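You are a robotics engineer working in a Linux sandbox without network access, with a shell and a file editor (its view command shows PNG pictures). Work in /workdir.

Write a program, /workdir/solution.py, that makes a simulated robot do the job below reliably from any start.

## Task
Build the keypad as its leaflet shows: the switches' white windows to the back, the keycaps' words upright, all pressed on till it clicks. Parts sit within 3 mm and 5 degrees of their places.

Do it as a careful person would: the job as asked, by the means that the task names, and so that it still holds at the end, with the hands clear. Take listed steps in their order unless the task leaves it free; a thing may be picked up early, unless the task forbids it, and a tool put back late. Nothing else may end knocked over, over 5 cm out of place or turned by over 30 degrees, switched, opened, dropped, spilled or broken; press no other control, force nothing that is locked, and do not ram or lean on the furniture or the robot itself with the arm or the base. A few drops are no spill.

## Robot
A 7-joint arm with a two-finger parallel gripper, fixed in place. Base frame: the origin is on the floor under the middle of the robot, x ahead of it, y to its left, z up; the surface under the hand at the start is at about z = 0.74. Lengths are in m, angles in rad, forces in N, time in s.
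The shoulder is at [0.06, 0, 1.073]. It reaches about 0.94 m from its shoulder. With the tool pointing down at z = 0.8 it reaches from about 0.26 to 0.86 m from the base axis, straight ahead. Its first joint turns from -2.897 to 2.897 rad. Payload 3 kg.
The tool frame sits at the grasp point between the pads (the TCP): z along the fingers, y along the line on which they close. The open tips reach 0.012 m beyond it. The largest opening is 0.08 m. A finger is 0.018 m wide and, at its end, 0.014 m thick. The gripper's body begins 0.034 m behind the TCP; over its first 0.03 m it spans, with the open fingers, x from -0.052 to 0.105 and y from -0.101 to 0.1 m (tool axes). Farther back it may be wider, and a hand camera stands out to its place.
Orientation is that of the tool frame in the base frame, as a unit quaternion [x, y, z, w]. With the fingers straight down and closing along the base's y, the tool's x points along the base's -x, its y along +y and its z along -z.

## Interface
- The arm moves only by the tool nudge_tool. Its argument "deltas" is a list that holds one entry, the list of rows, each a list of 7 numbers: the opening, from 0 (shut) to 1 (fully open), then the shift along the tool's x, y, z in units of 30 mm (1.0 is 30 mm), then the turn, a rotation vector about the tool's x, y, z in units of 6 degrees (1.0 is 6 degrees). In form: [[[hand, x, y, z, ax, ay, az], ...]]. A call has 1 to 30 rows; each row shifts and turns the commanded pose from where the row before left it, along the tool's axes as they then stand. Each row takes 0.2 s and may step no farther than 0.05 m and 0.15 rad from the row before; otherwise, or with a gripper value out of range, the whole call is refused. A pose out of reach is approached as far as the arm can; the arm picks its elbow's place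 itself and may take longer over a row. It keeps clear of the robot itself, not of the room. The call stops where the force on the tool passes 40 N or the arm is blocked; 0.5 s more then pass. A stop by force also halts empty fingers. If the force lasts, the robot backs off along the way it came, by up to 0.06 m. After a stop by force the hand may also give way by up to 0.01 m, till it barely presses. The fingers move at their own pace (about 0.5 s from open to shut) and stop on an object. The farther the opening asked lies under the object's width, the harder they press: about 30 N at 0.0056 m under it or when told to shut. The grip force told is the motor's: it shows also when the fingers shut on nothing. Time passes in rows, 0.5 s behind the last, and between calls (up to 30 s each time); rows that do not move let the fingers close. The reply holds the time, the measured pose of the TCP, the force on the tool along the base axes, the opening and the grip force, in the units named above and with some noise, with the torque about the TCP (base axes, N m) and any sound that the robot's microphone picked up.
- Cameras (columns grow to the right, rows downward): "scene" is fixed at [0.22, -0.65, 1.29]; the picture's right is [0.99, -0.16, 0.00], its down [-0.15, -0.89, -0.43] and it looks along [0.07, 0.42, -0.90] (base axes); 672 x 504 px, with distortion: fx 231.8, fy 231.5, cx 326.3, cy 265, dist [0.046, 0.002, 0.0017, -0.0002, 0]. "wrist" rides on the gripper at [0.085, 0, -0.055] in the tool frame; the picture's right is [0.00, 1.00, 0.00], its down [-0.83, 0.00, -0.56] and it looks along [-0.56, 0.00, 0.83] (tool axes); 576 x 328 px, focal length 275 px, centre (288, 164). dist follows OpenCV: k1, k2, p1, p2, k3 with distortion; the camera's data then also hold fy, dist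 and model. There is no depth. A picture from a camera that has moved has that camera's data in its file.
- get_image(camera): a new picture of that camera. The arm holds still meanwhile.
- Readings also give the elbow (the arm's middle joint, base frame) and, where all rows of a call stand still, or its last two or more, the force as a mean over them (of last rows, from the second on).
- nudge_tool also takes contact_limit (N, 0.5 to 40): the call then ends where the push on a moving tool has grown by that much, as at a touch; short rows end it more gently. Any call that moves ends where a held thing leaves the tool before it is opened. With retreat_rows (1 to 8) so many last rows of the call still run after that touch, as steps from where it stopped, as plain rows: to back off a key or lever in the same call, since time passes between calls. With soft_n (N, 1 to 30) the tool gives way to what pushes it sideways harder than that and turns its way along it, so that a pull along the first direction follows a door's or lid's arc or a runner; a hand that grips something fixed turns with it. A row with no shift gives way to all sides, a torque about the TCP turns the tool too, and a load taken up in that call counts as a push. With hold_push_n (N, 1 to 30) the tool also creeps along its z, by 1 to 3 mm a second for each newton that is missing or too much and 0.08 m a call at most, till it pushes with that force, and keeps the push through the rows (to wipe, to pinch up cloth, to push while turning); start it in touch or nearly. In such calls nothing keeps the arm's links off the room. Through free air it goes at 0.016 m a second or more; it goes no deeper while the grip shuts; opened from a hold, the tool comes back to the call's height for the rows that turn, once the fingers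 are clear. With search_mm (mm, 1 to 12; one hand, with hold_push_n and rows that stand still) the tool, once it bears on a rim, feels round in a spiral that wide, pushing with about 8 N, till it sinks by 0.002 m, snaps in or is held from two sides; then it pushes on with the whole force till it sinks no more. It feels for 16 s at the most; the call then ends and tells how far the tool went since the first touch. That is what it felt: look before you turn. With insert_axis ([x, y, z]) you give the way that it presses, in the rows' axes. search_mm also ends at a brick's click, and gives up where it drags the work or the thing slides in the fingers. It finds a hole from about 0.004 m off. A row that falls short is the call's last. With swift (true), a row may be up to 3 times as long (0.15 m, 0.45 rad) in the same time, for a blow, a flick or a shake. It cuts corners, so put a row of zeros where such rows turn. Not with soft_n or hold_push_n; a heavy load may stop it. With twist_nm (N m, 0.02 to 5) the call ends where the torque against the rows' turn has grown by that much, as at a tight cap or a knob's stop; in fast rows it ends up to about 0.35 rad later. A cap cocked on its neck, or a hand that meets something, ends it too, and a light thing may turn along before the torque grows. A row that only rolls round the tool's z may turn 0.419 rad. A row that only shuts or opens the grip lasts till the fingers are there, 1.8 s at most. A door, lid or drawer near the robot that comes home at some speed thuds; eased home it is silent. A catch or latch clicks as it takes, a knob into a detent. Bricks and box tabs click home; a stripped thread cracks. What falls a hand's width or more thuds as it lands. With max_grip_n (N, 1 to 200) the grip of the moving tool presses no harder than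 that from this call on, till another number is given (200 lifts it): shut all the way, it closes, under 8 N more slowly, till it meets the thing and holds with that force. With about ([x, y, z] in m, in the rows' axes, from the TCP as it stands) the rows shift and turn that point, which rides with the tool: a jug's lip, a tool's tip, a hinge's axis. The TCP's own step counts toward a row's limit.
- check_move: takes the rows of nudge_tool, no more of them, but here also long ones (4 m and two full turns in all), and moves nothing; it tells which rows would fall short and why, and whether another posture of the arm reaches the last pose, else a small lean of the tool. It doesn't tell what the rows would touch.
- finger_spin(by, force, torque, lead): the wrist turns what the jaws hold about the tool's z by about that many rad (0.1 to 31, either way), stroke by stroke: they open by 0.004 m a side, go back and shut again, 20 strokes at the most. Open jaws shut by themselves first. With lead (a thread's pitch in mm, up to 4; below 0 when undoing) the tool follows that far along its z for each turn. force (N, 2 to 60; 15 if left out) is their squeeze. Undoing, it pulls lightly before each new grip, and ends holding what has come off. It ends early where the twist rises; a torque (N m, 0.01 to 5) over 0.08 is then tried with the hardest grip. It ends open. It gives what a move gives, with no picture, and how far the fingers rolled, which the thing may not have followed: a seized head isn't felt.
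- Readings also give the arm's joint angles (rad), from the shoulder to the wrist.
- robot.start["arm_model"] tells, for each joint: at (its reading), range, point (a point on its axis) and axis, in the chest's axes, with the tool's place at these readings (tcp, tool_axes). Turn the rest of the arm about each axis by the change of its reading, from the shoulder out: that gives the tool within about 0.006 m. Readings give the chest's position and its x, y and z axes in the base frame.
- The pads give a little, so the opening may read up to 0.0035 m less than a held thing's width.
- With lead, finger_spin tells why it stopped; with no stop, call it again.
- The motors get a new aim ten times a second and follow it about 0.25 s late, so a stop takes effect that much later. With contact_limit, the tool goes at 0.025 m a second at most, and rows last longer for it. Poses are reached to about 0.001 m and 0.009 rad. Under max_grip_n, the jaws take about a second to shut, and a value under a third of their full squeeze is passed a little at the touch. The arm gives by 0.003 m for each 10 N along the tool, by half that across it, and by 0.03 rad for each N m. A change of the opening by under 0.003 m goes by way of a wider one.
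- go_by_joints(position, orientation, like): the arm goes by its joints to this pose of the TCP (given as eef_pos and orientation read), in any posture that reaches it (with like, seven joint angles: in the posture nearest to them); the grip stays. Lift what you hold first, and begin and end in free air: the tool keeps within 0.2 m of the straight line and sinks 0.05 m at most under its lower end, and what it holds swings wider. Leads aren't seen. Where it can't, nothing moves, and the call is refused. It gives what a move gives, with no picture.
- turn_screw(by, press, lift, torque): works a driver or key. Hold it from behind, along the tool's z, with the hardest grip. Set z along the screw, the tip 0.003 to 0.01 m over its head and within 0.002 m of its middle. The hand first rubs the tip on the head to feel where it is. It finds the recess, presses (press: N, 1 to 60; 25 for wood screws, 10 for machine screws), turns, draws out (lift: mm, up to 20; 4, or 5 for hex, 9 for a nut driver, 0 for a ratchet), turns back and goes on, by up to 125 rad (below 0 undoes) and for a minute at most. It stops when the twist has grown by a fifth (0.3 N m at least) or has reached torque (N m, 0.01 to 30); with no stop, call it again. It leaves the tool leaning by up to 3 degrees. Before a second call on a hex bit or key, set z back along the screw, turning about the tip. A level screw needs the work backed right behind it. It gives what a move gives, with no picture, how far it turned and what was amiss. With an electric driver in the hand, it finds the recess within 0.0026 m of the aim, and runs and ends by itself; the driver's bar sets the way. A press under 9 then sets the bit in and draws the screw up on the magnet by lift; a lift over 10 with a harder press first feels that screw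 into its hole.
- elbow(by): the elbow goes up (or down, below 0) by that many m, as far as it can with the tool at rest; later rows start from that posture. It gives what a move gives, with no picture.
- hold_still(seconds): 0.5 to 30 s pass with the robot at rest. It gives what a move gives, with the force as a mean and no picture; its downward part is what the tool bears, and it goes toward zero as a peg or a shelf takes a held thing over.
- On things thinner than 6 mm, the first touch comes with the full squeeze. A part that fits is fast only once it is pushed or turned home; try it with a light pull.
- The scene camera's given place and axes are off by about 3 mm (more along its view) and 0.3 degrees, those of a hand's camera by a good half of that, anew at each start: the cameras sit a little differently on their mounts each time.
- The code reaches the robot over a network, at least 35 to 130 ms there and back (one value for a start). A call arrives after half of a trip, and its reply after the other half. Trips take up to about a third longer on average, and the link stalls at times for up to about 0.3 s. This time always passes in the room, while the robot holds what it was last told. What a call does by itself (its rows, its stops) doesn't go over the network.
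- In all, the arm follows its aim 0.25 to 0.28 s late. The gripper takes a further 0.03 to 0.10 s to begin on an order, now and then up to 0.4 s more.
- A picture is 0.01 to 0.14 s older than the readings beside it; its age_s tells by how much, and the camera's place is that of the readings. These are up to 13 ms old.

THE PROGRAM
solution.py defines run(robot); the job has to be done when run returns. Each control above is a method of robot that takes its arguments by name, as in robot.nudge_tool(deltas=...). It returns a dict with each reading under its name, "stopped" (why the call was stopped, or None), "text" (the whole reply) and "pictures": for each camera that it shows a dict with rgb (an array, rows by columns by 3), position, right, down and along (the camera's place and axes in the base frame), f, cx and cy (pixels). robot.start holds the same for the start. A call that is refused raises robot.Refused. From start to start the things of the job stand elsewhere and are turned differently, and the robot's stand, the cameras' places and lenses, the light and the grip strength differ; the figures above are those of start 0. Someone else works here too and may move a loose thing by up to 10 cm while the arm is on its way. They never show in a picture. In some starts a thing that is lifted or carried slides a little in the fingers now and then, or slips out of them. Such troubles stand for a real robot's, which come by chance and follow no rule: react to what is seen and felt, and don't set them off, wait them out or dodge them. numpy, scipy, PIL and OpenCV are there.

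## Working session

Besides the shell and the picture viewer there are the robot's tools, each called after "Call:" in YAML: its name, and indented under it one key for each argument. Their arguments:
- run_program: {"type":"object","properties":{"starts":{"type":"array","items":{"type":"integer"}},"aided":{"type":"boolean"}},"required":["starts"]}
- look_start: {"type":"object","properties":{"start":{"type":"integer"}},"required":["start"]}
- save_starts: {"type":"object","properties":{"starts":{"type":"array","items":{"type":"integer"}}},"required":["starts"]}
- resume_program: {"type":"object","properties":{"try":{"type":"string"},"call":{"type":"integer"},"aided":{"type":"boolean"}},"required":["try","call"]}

Start 0 reads:
clock: 0.0
eef_pos: [0.1719, -0.3824, 1.0427]
orientation: [0.0, 1.0, 0.0, 0.0]
force: [0.3, -0.4, 0.0]
ft_torque: [0.0, 0.03, -0.02]
width: 0.0799
grip_force: 0.0
joint angles: [-1.262, -0.422, -0.023, 2.585, -0.01, 0.981, -1.278]
elbow: [0.0438, 0.0493, 1.3965]
chest position: [-0.0001, 0.0002, 1.0731]
chest axes: [[1.0, -0.0002, 0.0], [0.0002, 1.0, 0.0], [0.0, 0.0, 1.0]]
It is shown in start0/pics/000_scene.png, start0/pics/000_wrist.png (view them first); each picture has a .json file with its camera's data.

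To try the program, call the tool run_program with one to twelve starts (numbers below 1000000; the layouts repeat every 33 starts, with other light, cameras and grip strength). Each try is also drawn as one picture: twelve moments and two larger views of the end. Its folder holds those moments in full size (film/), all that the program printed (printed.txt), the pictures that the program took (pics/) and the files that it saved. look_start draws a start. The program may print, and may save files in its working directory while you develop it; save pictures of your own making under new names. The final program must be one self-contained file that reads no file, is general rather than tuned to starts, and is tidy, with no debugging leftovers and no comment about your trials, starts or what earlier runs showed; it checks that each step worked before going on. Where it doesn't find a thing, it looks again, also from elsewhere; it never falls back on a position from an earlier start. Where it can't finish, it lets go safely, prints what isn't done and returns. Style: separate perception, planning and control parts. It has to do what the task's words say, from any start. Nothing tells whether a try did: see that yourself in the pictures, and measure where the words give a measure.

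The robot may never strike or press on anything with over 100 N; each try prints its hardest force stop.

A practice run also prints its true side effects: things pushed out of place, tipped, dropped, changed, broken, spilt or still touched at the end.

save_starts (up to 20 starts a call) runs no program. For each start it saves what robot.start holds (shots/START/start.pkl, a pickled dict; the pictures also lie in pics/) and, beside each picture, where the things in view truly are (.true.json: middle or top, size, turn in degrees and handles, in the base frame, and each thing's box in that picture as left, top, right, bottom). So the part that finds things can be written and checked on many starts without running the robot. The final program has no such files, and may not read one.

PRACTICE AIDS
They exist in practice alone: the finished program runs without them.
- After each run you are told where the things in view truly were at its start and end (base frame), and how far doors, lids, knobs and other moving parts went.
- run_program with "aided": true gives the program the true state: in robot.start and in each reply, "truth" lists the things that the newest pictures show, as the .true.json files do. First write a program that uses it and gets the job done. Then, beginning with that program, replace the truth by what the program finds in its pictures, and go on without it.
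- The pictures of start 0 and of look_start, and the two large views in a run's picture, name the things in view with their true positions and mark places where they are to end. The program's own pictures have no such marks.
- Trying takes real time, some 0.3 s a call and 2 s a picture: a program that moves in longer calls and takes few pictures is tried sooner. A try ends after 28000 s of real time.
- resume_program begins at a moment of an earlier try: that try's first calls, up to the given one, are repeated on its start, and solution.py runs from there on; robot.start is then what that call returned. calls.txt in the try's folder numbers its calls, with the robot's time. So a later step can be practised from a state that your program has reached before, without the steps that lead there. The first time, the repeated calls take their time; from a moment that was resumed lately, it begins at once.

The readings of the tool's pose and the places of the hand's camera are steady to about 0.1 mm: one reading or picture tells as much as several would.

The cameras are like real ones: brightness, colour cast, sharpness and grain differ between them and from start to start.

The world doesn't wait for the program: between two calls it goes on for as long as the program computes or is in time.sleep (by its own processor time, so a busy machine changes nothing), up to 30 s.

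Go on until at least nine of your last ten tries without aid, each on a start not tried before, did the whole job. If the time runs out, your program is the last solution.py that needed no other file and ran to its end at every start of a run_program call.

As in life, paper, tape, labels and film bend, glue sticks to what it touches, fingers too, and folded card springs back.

```bash
cd /workdir; ls -laR . | head -50; cat start0/pics/*.json; nproc; python3 -V; pip list 2>/dev/null | head -50
```

```text
.:
total 16
drwxr-xr-x  4 agent agent 4096 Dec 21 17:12 .
drwxr-xr-x 22 root  root  4096 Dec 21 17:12 ..
drwxr-xr-x  2 agent agent 4096 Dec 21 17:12 pics
drwxr-xr-x  3 agent agent 4096 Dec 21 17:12 start0

./pics:
total 8
drwxr-xr-x 2 agent agent 4096 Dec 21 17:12 .
drwxr-xr-x 4 agent agent 4096 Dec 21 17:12 ..

./start0:
total 12
drwxr-xr-x 3 agent agent 4096 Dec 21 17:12 .
drwxr-xr-x 4 agent agent 4096 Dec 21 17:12 ..
drwxr-xr-x 2 agent agent 4096 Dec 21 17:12 pics

./start0/pics:
total 712
drwxr-xr-x 2 agent agent   4096 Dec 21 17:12 .
drwxr-xr-x 3 agent agent   4096 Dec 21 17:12 ..
-rw-r--r-- 1 agent agent    268 Jan  1  1970 000_scene.json
-rw-r--r-- 1 agent agent 446561 Jan  1  1970 000_scene.png
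-rw-r--r-- 1 agent agent    196 Jan  1  1970 000_wrist.json
-rw-r--r-- 1 agent agent 260419 Jan  1  1970 000_wrist.png
{"position": [0.22, -0.65, 1.29], "right": [0.9864, -0.1645, 0.0], "down": [-0.1487, -0.8915, -0.4279], "along": [0.0704, 0.422, -0.9038], "f": 231.8, "cx": 326.3, "cy": 265.0, "fy": 231.5, "dist": [0.046, 0.002, 0.0017, -0.0002, 0], "model": "radial", "age_s": 0.114}{"position": [0.087, -0.3826, 1.0977], "right": [-0.0005, 1.0, 0.0009], "down": [0.8265, -0.0001, 0.5629], "along": [0.5629, 0.0011, -0.8265], "f": 275.1, "cx": 288.0, "cy": 164.0, "age_s": 0.098}2
Python 3.13.15
```

View /workdir/start0/pics/000_scene.png

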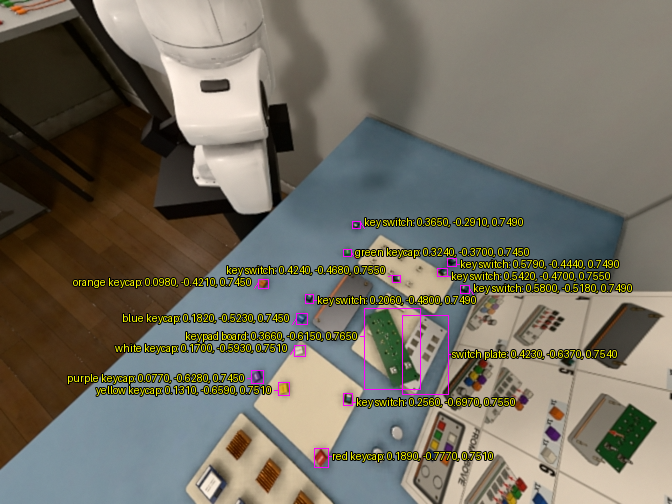

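View /workdir/start0/pics/000_wrist.png

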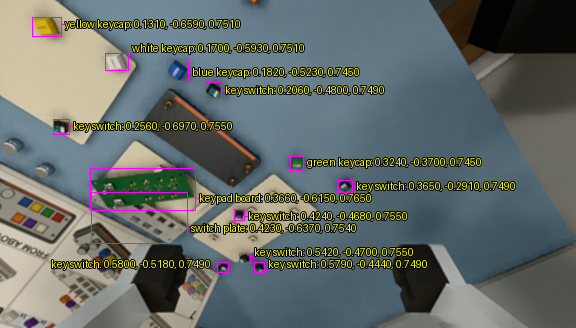

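Call:
save_starts:
  starts: [0,1,2,3,4,5,6,7,8,9,10,11]

```text
shots/0: start.pkl, pics/000_scene.true.json, pics/000_wrist.true.json
shots/1: start.pkl, pics/000_scene.true.json, pics/000_wrist.true.json
shots/2: start.pkl, pics/000_scene.true.json, pics/000_wrist.true.json
shots/3: start.pkl, pics/000_scene.true.json, pics/000_wrist.true.json
shots/4: start.pkl, pics/000_scene.true.json, pics/000_wrist.true.json
shots/5: start.pkl, pics/000_scene.true.json, pics/000_wrist.true.json
shots/6: start.pkl, pics/000_scene.true.json, pics/000_wrist.true.json
shots/7: start.pkl, pics/000_scene.true.json, pics/000_wrist.true.json
shots/8: start.pkl, pics/000_scene.true.json, pics/000_wrist.true.json
shots/9: start.pkl, pics/000_scene.true.json, pics/000_wrist.true.json
shots/10: start.pkl, pics/000_scene.true.json, pics/000_wrist.true.json
shots/11: start.pkl, pics/000_scene.true.json, pics/000_wrist.true.json
```

Call:
look_start:
  start: 1

```text
clock: 0.0
eef_pos: [0.4849, -0.184, 0.9801]
orientation: [0.0, 1.0, 0.0, 0.0]
force: [0.7, -0.2, 0.5]
ft_torque: [-0.01, 0.01, 0.0]
width: 0.0798
grip_force: 0.0
joint angles: [-0.361, -0.124, -0.047, 2.47, -0.009, 0.796, -0.401]
elbow: [0.0977, -0.0207, 1.4003]
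chest position: [0.0, -0.0001, 1.073]
chest axes: [[1.0, -0.0002, 0.0], [0.0002, 1.0, 0.0], [0.0, 0.0, 1.0]]
pictures: runs/002_start1/pics/000_scene.png, runs/002_start1/pics/000_wrist.png
```

View /workdir/runs/002_start1/pics/000_scene.png

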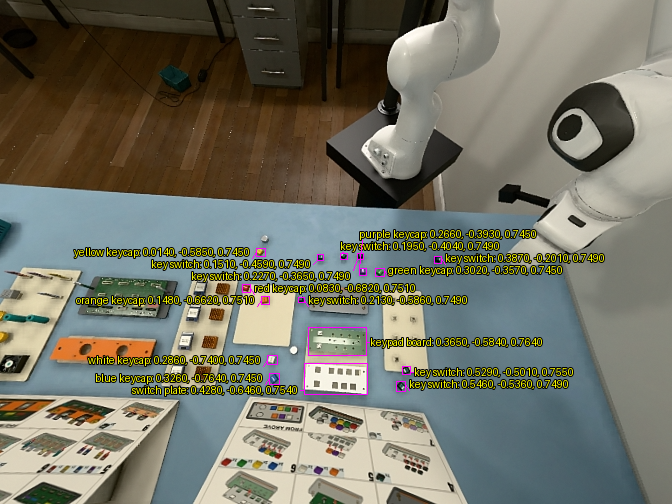

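View /workdir/runs/002_start1/pics/000_wrist.png

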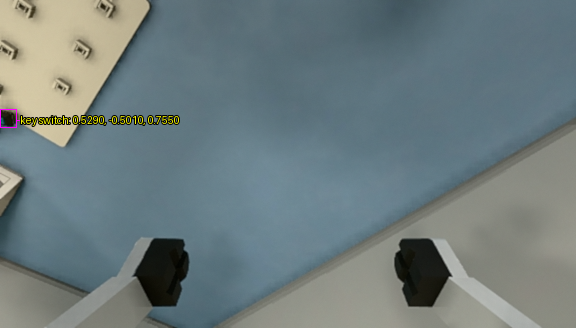

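```bash
cd /workdir; python3 -c "
import cv2,numpy as np
for s in (0,1,2,3):
    im=cv2.imread(f'shots/{s}/pics/000_scene.png')
    cv2.imwrite(f'/tmp/s{s}.png',cv2.resize(im,None,fx=2,fy=2,interpolation=cv2.INTER_CUBIC))
ims=[cv2.imread(f'shots/{s}/pics/000_scene.png') for s in range(12)]
print([i.shape for i in ims])
g=np.vstack([np.hstack([cv2.resize(i,(504,378)) for i in ims[r*4:r*4+4]]) for r in range(3)])
cv2.imwrite('/tmp/all.png',g)
"
python3 - <<'E'
import json,pickle
for s in range(12):
    d=pickle.load(open(f'/workdir/shots/{s}/start.pkl','rb'))
    t=json.load(open(f'/workdir/shots/{s}/pics/000_scene.true.json'))['things']
    print(s,d['eef_pos'],d['orientation'],d['pictures']['scene']['position'],d['pictures']['scene']['along'],d['pictures']['scene']['f'],d['pictures']['wrist']['f'],d['pictures']['wrist']['rgb'].shape, len(t))
    for x in t:
        if x['name'] in('keypad board','switch plate'): print('   ',x)
E
```

```text
[(504, 672, 3), (504, 672, 3), (504, 672, 3), (504, 672, 3), (504, 672, 3), (504, 672, 3), (504, 672, 3), (504, 672, 3), (504, 672, 3), (504, 672, 3), (504, 672, 3), (504, 672, 3)]
0 [0.1719, -0.3824, 1.0427] [0.0, 1.0, 0.0, 0.0] [ 0.22 -0.65  1.29] [ 0.0704  0.422  -0.9038] 231.8 275.1 (328, 576, 3) 16
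    {'name': 'keypad board', 'centre': [0.366, -0.615, 0.765], 'size': [0.15, 0.058, 0.024], 'yaw': -82.0, 'tilt': 1, 'foot_top_z': [0.751, 0.779], 'box': [364, 308, 420, 389]}
    {'name': 'switch plate', 'centre': [0.423, -0.637, 0.754], 'size': [0.15, 0.058, 0.005], 'yaw': -136.0, 'tilt': 0, 'foot_top_z': [0.752, 0.757], 'box': [402, 315, 448, 394]}
1 [0.4849, -0.184, 0.9801] [0.0, 1.0, 0.0, 0.0] [ 0.4  -0.65  1.45] [-0.2862  0.252  -0.9244] 254.8 275.1 (328, 576, 3) 16
    {'name': 'keypad board', 'centre': [0.365, -0.584, 0.764], 'size': [0.15, 0.058, 0.024], 'yaw': -135.0, 'tilt': 0, 'foot_top_z': [0.752, 0.776], 'box': [308, 327, 366, 355]}
    {'name': 'switch plate', 'centre': [0.428, -0.646, 0.754], 'size': [0.15, 0.058, 0.005], 'yaw': -135.0, 'tilt': 0, 'foot_top_z': [0.752, 0.757], 'box': [304, 363, 367, 394]}
2 [0.4557, -0.1244, 1.0391] [0.0, 1.0, 0.0, 0.0] [ 0.4  -0.65  1.45] [-0.4522  0.3313 -0.8281] 244.8 275.1 (328, 576, 3) 16
    {'name': 'keypad board', 'centre': [0.362, -0.667, 0.765], 'size': [0.15, 0.058, 0.024], 'yaw': 79.0, 'tilt': 1, 'foot_top_z': [0.752, 0.779], 'box': [276, 396, 345, 457]}
    {'name': 'switch plate', 'centre': [0.428, -0.646, 0.754], 'size': [0.15, 0.058, 0.005], 'yaw': -135.0, 'tilt': 0, 'foot_top_z': [0.752, 0.757], 'box': [299, 428, 369, 471]}
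3 [0.329, -0.3224, 1.0185] [0.0, 1.0, 0.0, 0.0] [ 0.4  -0.65  1.45] [ 0.5213  0.6095 -0.5973] 260.1 275.1 (328, 576, 3) 16
    {'name': 'keypad board', 'centre': [0.694, -0.142, 0.756], 'size': [0.15, 0.058, 0.024], 'yaw': -2.0, 'tilt': 15, 'foot_top_z': [0.737, 0.775], 'box': [271, 312, 318, 348]}
    {'name': 'switch plate', 'centre': [0.764, -0.054, 0.759], 'size': [0.15, 0.058, 0.005], 'yaw': -90.0, 'tilt': 8, 'foot_top_z': [0.746, 0.771], 'box': [279, 287, 316, 317]}
4 [0.471, 0.1164, 0.9849] [0.0, 1.0, 0.0, 0.0] [0.4  0.65 1.29] [ 0.1508 -0.5744 -0.8046] 284.9 275.1 (328, 576, 3) 16
    {'name': 'keypad board', 'centre': [0.32, 0.394, 0.751], 'size': [0.15, 0.058, 0.024], 'yaw': 111.0, 'tilt': 1, 'foot_top_z': [0.737, 0.764], 'box': [373, 299, 421, 374]}
    {'name': 'switch plate', 'centre': [0.698, 0.466, 0.754], 'size': [0.15, 0.058, 0.005], 'yaw': -45.0, 'tilt': 0, 'foot_top_z': [0.752, 0.757], 'box': [180, 285, 232, 357]}
5 [0.3811, 0.0432, 1.0718] [0.0, 1.0, 0.0, 0.0] [0.05 0.5  1.45] [ 0.3699 -0.407  -0.8352] 290.4 275.1 (328, 576, 3) 16
    {'name': 'keypad board', 'centre': [0.58, 0.617, 0.759], 'size': [0.15, 0.058, 0.024], 'yaw': -42.0, 'tilt': 15, 'foot_top_z': [0.74, 0.778], 'box': [113, 302, 153, 366]}
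    {'name': 'switch plate', 'centre': [0.694, 0.489, 0.754], 'size': [0.15, 0.058, 0.005], 'yaw': -43.0, 'tilt': 0, 'foot_top_z': [0.752, 0.757], 'box': [139, 249, 174, 297]}
6 [0.3869, 0.2928, 1.0252] [0.0, 1.0, 0.0, 0.0] [ 0.05 -0.5   1.45] [ 0.5929  0.3621 -0.7193] 309.9 275.1 (328, 576, 3) 16
    {'name': 'keypad board', 'centre': [0.814, -0.106, 0.765], 'size': [0.15, 0.058, 0.024], 'yaw': -10.0, 'tilt': 1, 'foot_top_z': [0.751, 0.779], 'box': [324, 213, 362, 241]}
    {'name': 'switch plate', 'centre': [0.86, -0.098, 0.754], 'size': [0.15, 0.058, 0.005], 'yaw': -88.0, 'tilt': 0, 'foot_top_z': [0.752, 0.757], 'box': [326, 209, 370, 230]}
7 [0.1195, 0.4753, 1.0429] [0.0, 1.0, 0.0, 0.0] [ 0.4  -0.5   1.45] [ 0.2997  0.8649 -0.4026] 321.9 275.1 (328, 576, 3) 16
    {'name': 'keypad board', 'centre': [0.57, 0.464, 0.763], 'size': [0.15, 0.058, 0.024], 'yaw': -51.0, 'tilt': 2, 'foot_top_z': [0.749, 0.778], 'box': [263, 325, 305, 346]}
    {'name': 'switch plate', 'centre': [0.681, 0.463, 0.754], 'size': [0.15, 0.058, 0.005], 'yaw': -45.0, 'tilt': 0, 'foot_top_z': [0.752, 0.757], 'box': [292, 320, 335, 339]}
8 [0.3591, 0.4295, 1.0435] [0.0, 1.0, 0.0, 0.0] [ 0.22 -0.5   1.45] [ 0.3463  0.7975 -0.494 ] 308.9 275.1 (328, 576, 3) 16
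    {'name': 'keypad board', 'centre': [0.593, 0.393, 0.764], 'size': [0.15, 0.058, 0.024], 'yaw': 133.0, 'tilt': 7, 'foot_top_z': [0.743, 0.786], 'box': [302, 291, 343, 307]}
    {'name': 'switch plate', 'centre': [0.7, 0.414, 0.754], 'size': [0.15, 0.058, 0.005], 'yaw': -45.0, 'tilt': 0, 'foot_top_z': [0.752, 0.757], 'box': [325, 283, 365, 299]}
9 [0.4478, 0.2239, 1.0151] [-0.001, 1.0, 0.0, 0.0] [ 0.05 -0.65  1.45] [ 0.6598  0.6131 -0.4345] 293.9 275.1 (328, 576, 3) 16
    {'name': 'keypad board', 'centre': [0.748, -0.208, 0.765], 'size': [0.15, 0.058, 0.024], 'yaw': 143.0, 'tilt': 1, 'foot_top_z': [0.751, 0.778], 'box': [348, 332, 395, 350]}
    {'name': 'switch plate', 'centre': [0.809, -0.154, 0.754], 'size': [0.15, 0.058, 0.005], 'yaw': -90.0, 'tilt': 0, 'foot_top_z': [0.752, 0.757], 'box': [348, 315, 390, 337]}
10 [0.3874, 0.3308, 1.0499] [0.0, 1.0, 0.0, 0.0] [0.4  0.65 1.45] [ 0.3258 -0.5153 -0.7927] 295.5 275.1 (328, 576, 3) 16
    {'name': 'keypad board', 'centre': [0.631, 0.382, 0.764], 'size': [0.15, 0.058, 0.024], 'yaw': 116.0, 'tilt': 0, 'foot_top_z': [0.752, 0.776], 'box': [287, 294, 319, 350]}
    {'name': 'switch plate', 'centre': [0.716, 0.428, 0.754], 'size': [0.15, 0.058, 0.005], 'yaw': -45.0, 'tilt': 0, 'foot_top_z': [0.752, 0.757], 'box': [252, 291, 281, 348]}
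11 [0.485, -0.0068, 1.049] [0.0, 1.0, 0.0, 0.0] [ 0.22 -0.65  1.45] [ 0.6179  0.4227 -0.663 ] 301.7 275.1 (328, 576, 3) 16
    {'name': 'keypad board', 'centre': [0.68, 0.048, 0.751], 'size': [0.15, 0.058, 0.024], 'yaw': -159.0, 'tilt': 1, 'foot_top_z': [0.737, 0.764], 'box': [214, 257, 250, 289]}
    {'name': 'switch plate', 'centre': [0.759, -0.254, 0.754], 'size': [0.15, 0.058, 0.005], 'yaw': -90.0, 'tilt': 0, 'foot_top_z': [0.752, 0.757], 'box': [294, 276, 343, 306]}
```

View /tmp/all.png

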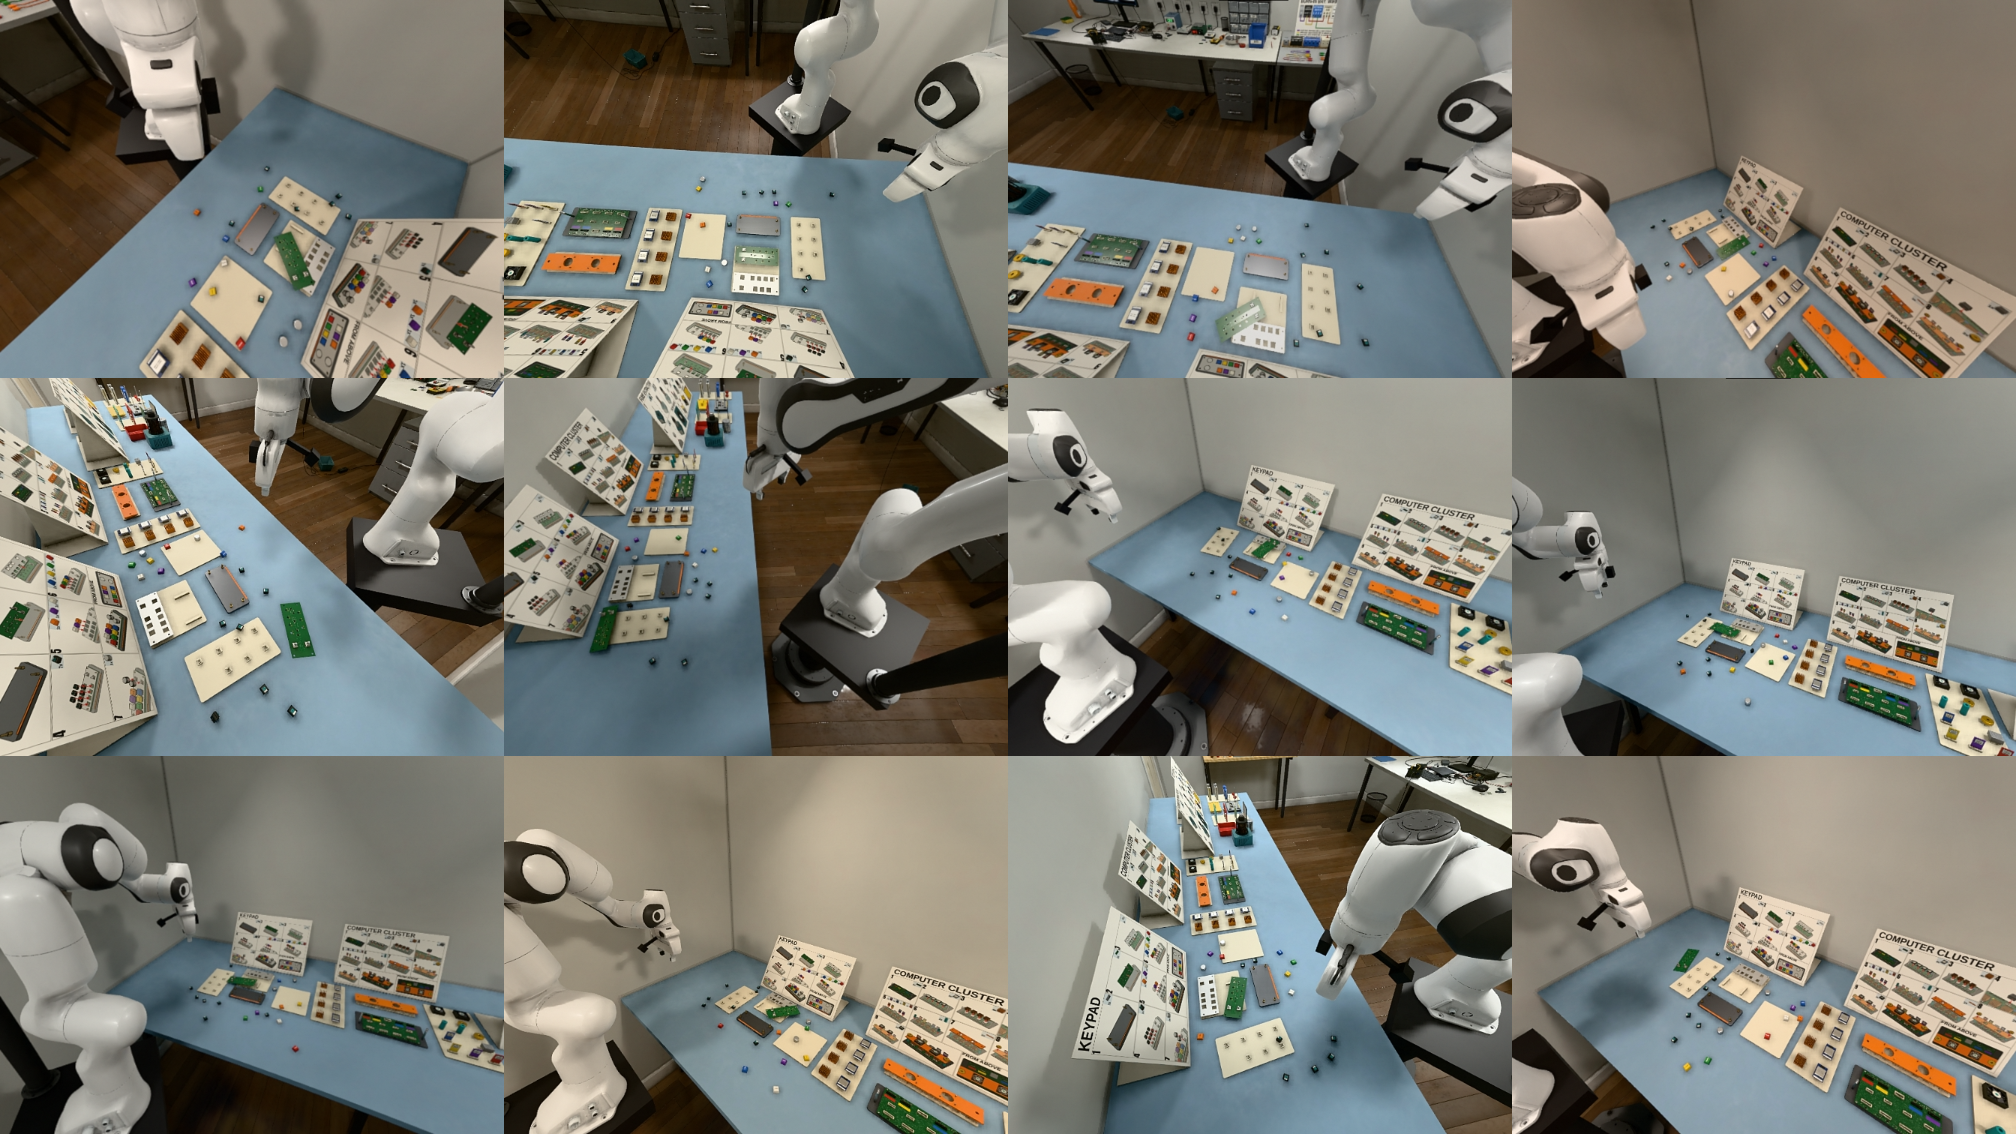

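View /tmp/s1.png

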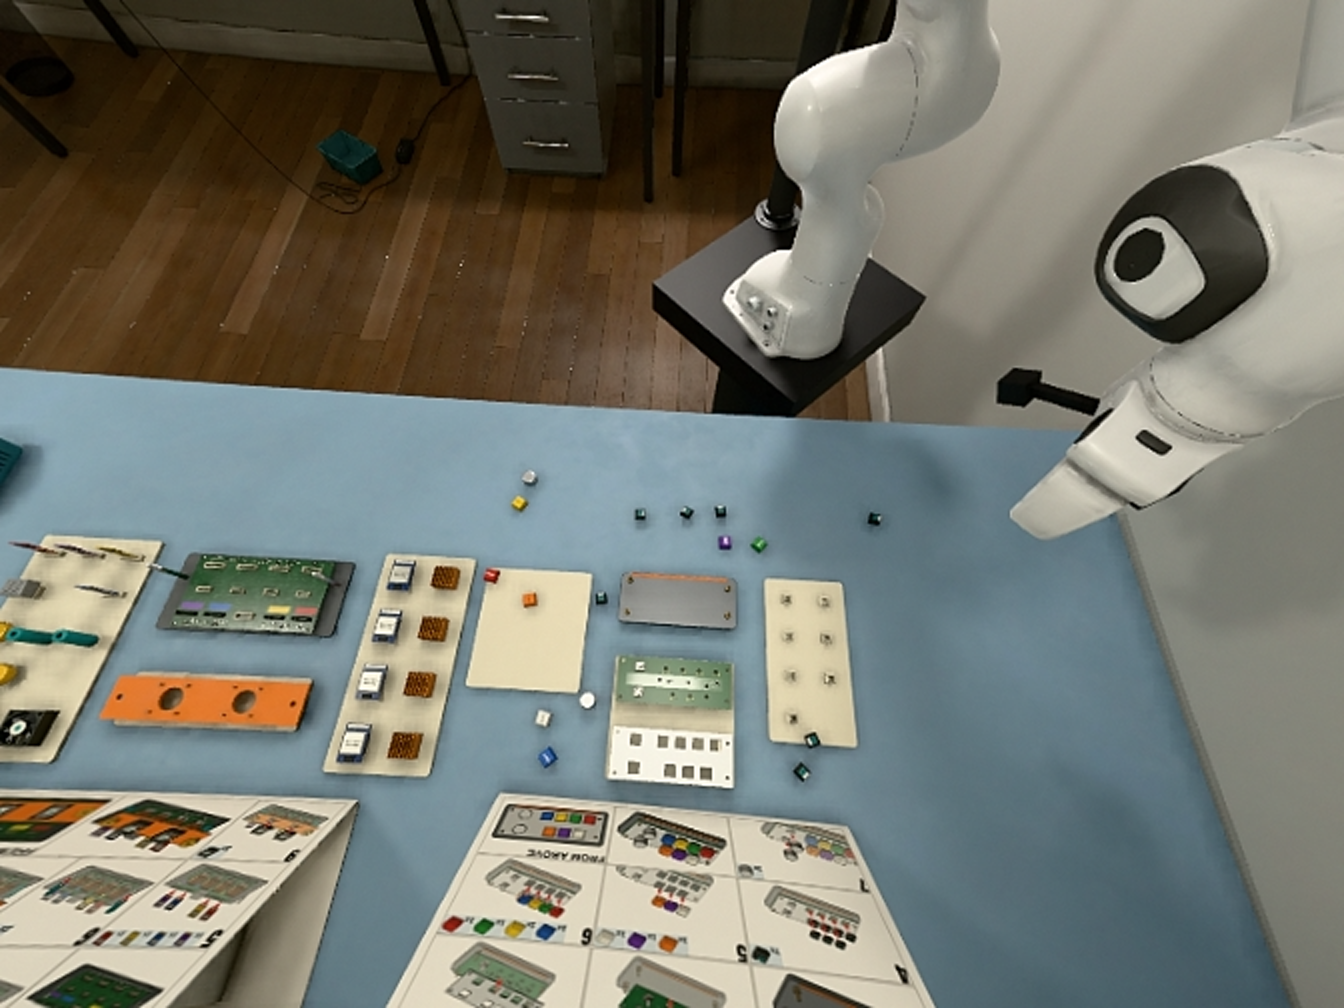

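Call:
save_starts:
  starts: [12,13,14,15,16,17,18,19,20,21,22,23,24,25,26,27,28,29,30,31]

```text
shots/12: start.pkl, pics/000_scene.true.json, pics/000_wrist.true.json
shots/13: start.pkl, pics/000_scene.true.json, pics/000_wrist.true.json
shots/14: start.pkl, pics/000_scene.true.json, pics/000_wrist.true.json
shots/15: start.pkl, pics/000_scene.true.json, pics/000_wrist.true.json
shots/16: start.pkl, pics/000_scene.true.json, pics/000_wrist.true.json
shots/17: start.pkl, pics/000_scene.true.json, pics/000_wrist.true.json
shots/18: start.pkl, pics/000_scene.true.json, pics/000_wrist.true.json
shots/19: start.pkl, pics/000_scene.true.json, pics/000_wrist.true.json
shots/20: start.pkl, pics/000_scene.true.json, pics/000_wrist.true.json
shots/21: start.pkl, pics/000_scene.true.json, pics/000_wrist.true.json
shots/22: start.pkl, pics/000_scene.true.json, pics/000_wrist.true.json
shots/23: start.pkl, pics/000_scene.true.json, pics/000_wrist.true.json
shots/24: start.pkl, pics/000_scene.true.json, pics/000_wrist.true.json
shots/25: start.pkl, pics/000_scene.true.json, pics/000_wrist.true.json
shots/26: start.pkl, pics/000_scene.true.json, pics/000_wrist.true.json
shots/27: start.pkl, pics/000_scene.true.json, pics/000_wrist.true.json
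shots/28: start.pkl, pics/000_scene.true.json, pics/000_wrist.true.json
shots/29: start.pkl, pics/000_scene.true.json, pics/000_wrist.true.json
shots/30: start.pkl, pics/000_scene.true.json, pics/000_wrist.true.json
shots/31: start.pkl, pics/000_scene.true.json, pics/000_wrist.true.json
```

Call:
save_starts:
  starts: [32,33,34,35,36,66]

```text
shots/32: start.pkl, pics/000_scene.true.json, pics/000_wrist.true.json
shots/33: start.pkl, pics/000_scene.true.json, pics/000_wrist.true.json
shots/34: start.pkl, pics/000_scene.true.json, pics/000_wrist.true.json
shots/35: start.pkl, pics/000_scene.true.json, pics/000_wrist.true.json
shots/36: start.pkl, pics/000_scene.true.json, pics/000_wrist.true.json
shots/66: start.pkl, pics/000_scene.true.json, pics/000_wrist.true.json
```

```bash
cd /workdir; python3 - <<'E'
import json,pickle,cv2,numpy as np
for s in list(range(37))+[66]:
    d=pickle.load(open(f'/workdir/shots/{s}/start.pkl','rb'))
    t=json.load(open(f'/workdir/shots/{s}/pics/000_scene.true.json'))['things']
    b=[x for x in t if x['name']=='keypad board']; p=[x for x in t if x['name']=='switch plate']
    o=[x for x in t if x['name'] not in('keypad board','switch plate')]
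    print(s,len(t),d['eef_pos'],'B',[(x['centre'],x['yaw'],x['tilt']) for x in b],'P',[(x['centre'],x['yaw'],x['tilt']) for x in p], 'tilted',[(x['name'],x['tilt'],x['centre'][2]) for x in o if x['tilt']>2], 'rmax %.2f rmin %.2f'%(max(np.hypot(x['centre'][0]-.06,x['centre'][1]) for x in o),min(np.hypot(x['centre'][0]-.06,x['centre'][1]) for x in o)))
ims=[cv2.imread(f'shots/{s}/pics/000_scene.png') for s in range(12,36)]
for k in range(2):
    g=np.vstack([np.hstack([cv2.resize(i,(504,378)) for i in ims[k*12+r*4:k*12+r*4+4]]) for r in range(3)])
    cv2.imwrite(f'/tmp/all{k}.png',g)
E
```

```text
0 16 [0.1719, -0.3824, 1.0427] B [([0.366, -0.615, 0.765], -82.0, 1)] P [([0.423, -0.637, 0.754], -136.0, 0)] tilted [] rmax 0.79 rmin 0.42
1 16 [0.4849, -0.184, 0.9801] B [([0.365, -0.584, 0.764], -135.0, 0)] P [([0.428, -0.646, 0.754], -135.0, 0)] tilted [] rmax 0.81 rmin 0.38
2 16 [0.4557, -0.1244, 1.0391] B [([0.362, -0.667, 0.765], 79.0, 1)] P [([0.428, -0.646, 0.754], -135.0, 0)] tilted [('blue keycap', 32, 0.749)] rmax 0.85 rmin 0.33
3 16 [0.329, -0.3224, 1.0185] B [([0.694, -0.142, 0.756], -2.0, 15)] P [([0.764, -0.054, 0.759], -90.0, 8)] tilted [] rmax 0.79 rmin 0.37
4 16 [0.471, 0.1164, 0.9849] B [([0.32, 0.394, 0.751], 111.0, 1)] P [([0.698, 0.466, 0.754], -45.0, 0)] tilted [('blue keycap', 41, 0.75), ('key switch', 118, 0.748)] rmax 0.86 rmin 0.47
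5 16 [0.3811, 0.0432, 1.0718] B [([0.58, 0.617, 0.759], -42.0, 15)] P [([0.694, 0.489, 0.754], -43.0, 0)] tilted [('key switch', 90, 0.748), ('orange keycap', 22, 0.748)] rmax 0.87 rmin 0.48
6 16 [0.3869, 0.2928, 1.0252] B [([0.814, -0.106, 0.765], -10.0, 1)] P [([0.86, -0.098, 0.754], -88.0, 0)] tilted [('yellow keycap', 25, 0.75)] rmax 0.83 rmin 0.41
7 16 [0.1195, 0.4753, 1.0429] B [([0.57, 0.464, 0.763], -51.0, 2)] P [([0.681, 0.463, 0.754], -45.0, 0)] tilted [('key switch', 90, 0.748)] rmax 0.81 rmin 0.41
8 16 [0.3591, 0.4295, 1.0435] B [([0.593, 0.393, 0.764], 133.0, 7)] P [([0.7, 0.414, 0.754], -45.0, 0)] tilted [] rmax 0.79 rmin 0.37
9 16 [0.4478, 0.2239, 1.0151] B [([0.748, -0.208, 0.765], 143.0, 1)] P [([0.809, -0.154, 0.754], -90.0, 0)] tilted [] rmax 0.79 rmin 0.44
10 16 [0.3874, 0.3308, 1.0499] B [([0.631, 0.382, 0.764], 116.0, 0)] P [([0.716, 0.428, 0.754], -45.0, 0)] tilted [('key switch', 33, 0.754)] rmax 0.82 rmin 0.41
11 16 [0.485, -0.0068, 1.049] B [([0.68, 0.048, 0.751], -159.0, 1)] P [([0.759, -0.254, 0.754], -90.0, 0)] tilted [] rmax 0.85 rmin 0.39
12 16 [0.4003, -0.0924, 1.0012] B [([0.774, -0.085, 0.766], 91.0, 1)] P [([0.763, -0.139, 0.754], -94.0, 0)] tilted [('key switch', 90, 0.748), ('purple keycap', 26, 0.749)] rmax 0.80 rmin 0.37
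13 16 [0.3676, 0.1316, 1.0748] B [([0.753, -0.159, 0.768], 116.0, 3)] P [([0.759, -0.204, 0.754], -90.0, 0)] tilted [('key switch', 90, 0.748), ('blue keycap', 23, 0.75)] rmax 0.79 rmin 0.40
14 16 [0.2475, 0.39, 1.0117] B [([0.582, 0.504, 0.765], 83.0, 1)] P [([0.61, 0.534, 0.754], -45.0, 0)] tilted [] rmax 0.87 rmin 0.43
15 16 [0.4154, -0.1293, 0.983] B [([0.722, -0.185, 0.767], 179.0, 3)] P [([0.766, -0.22, 0.756], -83.0, 8)] tilted [] rmax 0.87 rmin 0.33
16 16 [0.3768, -0.3057, 1.0384] B [([0.762, 0.03, 0.753], 103.0, 8)] P [([0.747, -0.207, 0.754], -80.0, 0)] tilted [('key switch', 140, 0.748), ('key switch', 90, 0.748), ('orange keycap', 22, 0.749)] rmax 0.82 rmin 0.38
17 16 [0.4935, -0.0748, 1.0804] B [([0.754, -0.058, 0.765], 13.0, 1)] P [([0.811, -0.125, 0.754], -103.0, 0)] tilted [('blue keycap', 31, 0.75)] rmax 0.81 rmin 0.39
18 16 [0.2512, 0.3253, 0.9839] B [([0.652, 0.479, 0.765], -56.0, 1)] P [([0.716, 0.498, 0.754], -45.0, 0)] tilted [('yellow keycap', 31, 0.75)] rmax 0.88 rmin 0.47
19 16 [0.4185, 0.0946, 1.0864] B [([0.699, 0.142, 0.765], -50.0, 1)] P [([0.759, 0.096, 0.754], -90.0, 0)] tilted [('key switch', 140, 0.748)] rmax 0.82 rmin 0.36
20 16 [0.5136, 0.0246, 0.9786] B [([0.704, -0.195, 0.765], 23.0, 2)] P [([0.762, -0.145, 0.754], -93.0, 0)] tilted [('key switch', 140, 0.748)] rmax 0.83 rmin 0.43
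21 16 [0.5208, 0.1755, 0.984] B [([0.456, 0.601, 0.751], 45.0, 1)] P [([0.752, 0.463, 0.754], -45.0, 0)] tilted [] rmax 0.88 rmin 0.50
22 16 [0.4611, 0.0781, 1.0435] B [([0.464, -0.017, 0.752], -58.0, 6)] P [([0.759, -0.204, 0.754], -90.0, 0)] tilted [('red keycap', 27, 0.75), ('key switch', 34, 0.755)] rmax 0.81 rmin 0.50
23 16 [0.39, -0.1254, 1.047] B [([0.431, 0.068, 0.753], -18.0, 1)] P [([0.732, -0.1, 0.754], -89.0, 0)] tilted [('key switch', 140, 0.754), ('purple keycap', 24, 0.749)] rmax 0.80 rmin 0.36
24 16 [0.4196, -0.0969, 1.0031] B [([0.387, -0.602, 0.765], 125.0, 1)] P [([0.399, -0.681, 0.755], -134.0, 3)] tilted [('key switch', 118, 0.748), ('key switch', 140, 0.748), ('yellow keycap', 17, 0.749), ('key switch', 33, 0.749)] rmax 0.85 rmin 0.43
25 16 [0.4453, 0.3019, 1.0056] B [([0.707, -0.074, 0.765], 49.0, 1)] P [([0.759, -0.054, 0.754], -90.0, 0)] tilted [('key switch', 140, 0.754)] rmax 0.74 rmin 0.35
26 16 [0.3968, 0.3682, 1.0173] B [([0.572, 0.472, 0.764], 151.0, 2)] P [([0.681, 0.463, 0.754], -45.0, 0)] tilted [] rmax 0.82 rmin 0.44
27 16 [0.4968, -0.0572, 0.9986] B [([0.697, -0.059, 0.762], 173.0, 6)] P [([0.759, -0.154, 0.754], -90.0, 0)] tilted [] rmax 0.85 rmin 0.34
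28 16 [0.4275, -0.2286, 1.0079] B [([0.696, -0.056, 0.764], -146.0, 12)] P [([0.752, -0.13, 0.754], -79.0, 0)] tilted [] rmax 0.78 rmin 0.33
29 16 [0.3984, -0.2008, 0.9907] B [([0.586, 0.076, 0.751], -6.0, 1)] P [([0.769, -0.213, 0.754], -91.0, 0)] tilted [('key switch', 33, 0.754), ('key switch', 140, 0.754), ('yellow keycap', 20, 0.749), ('purple keycap', 21, 0.75)] rmax 0.76 rmin 0.41
30 16 [0.4557, 0.1426, 1.0136] B [([0.596, 0.541, 0.767], 139.0, 1)] P [([0.587, 0.534, 0.754], -39.0, 0)] tilted [('key switch', 33, 0.755)] rmax 0.78 rmin 0.47
31 16 [0.1329, 0.4067, 1.0523] B [([0.615, 0.519, 0.768], 116.0, 5)] P [([0.645, 0.498, 0.754], -44.0, 0)] tilted [] rmax 0.84 rmin 0.41
32 16 [0.4854, 0.0576, 1.0045] B [([0.732, -0.232, 0.765], -54.0, 0)] P [([0.76, -0.205, 0.754], -92.0, 0)] tilted [('key switch', 77, 0.748)] rmax 0.85 rmin 0.37
33 16 [0.4033, -0.3844, 1.0663] B [([0.366, -0.615, 0.765], -82.0, 1)] P [([0.423, -0.637, 0.754], -136.0, 0)] tilted [] rmax 0.79 rmin 0.42
34 16 [0.2463, -0.3832, 1.0606] B [([0.365, -0.584, 0.764], -135.0, 0)] P [([0.428, -0.646, 0.754], -135.0, 0)] tilted [] rmax 0.81 rmin 0.38
35 16 [0.2335, -0.4022, 1.0018] B [([0.362, -0.667, 0.765], 79.0, 1)] P [([0.428, -0.646, 0.754], -135.0, 0)] tilted [('blue keycap', 32, 0.749)] rmax 0.85 rmin 0.33
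36 16 [0.401, 0.2611, 1.0787] B [([0.694, -0.142, 0.756], -2.0, 15)] P [([0.764, -0.054, 0.759], -90.0, 8)] tilted [] rmax 0.79 rmin 0.37
66 16 [0.0142, -0.4931, 1.0401] B [([0.366, -0.615, 0.765], -82.0, 1)] P [([0.423, -0.637, 0.754], -136.0, 0)] tilted [] rmax 0.79 rmin 0.42
```

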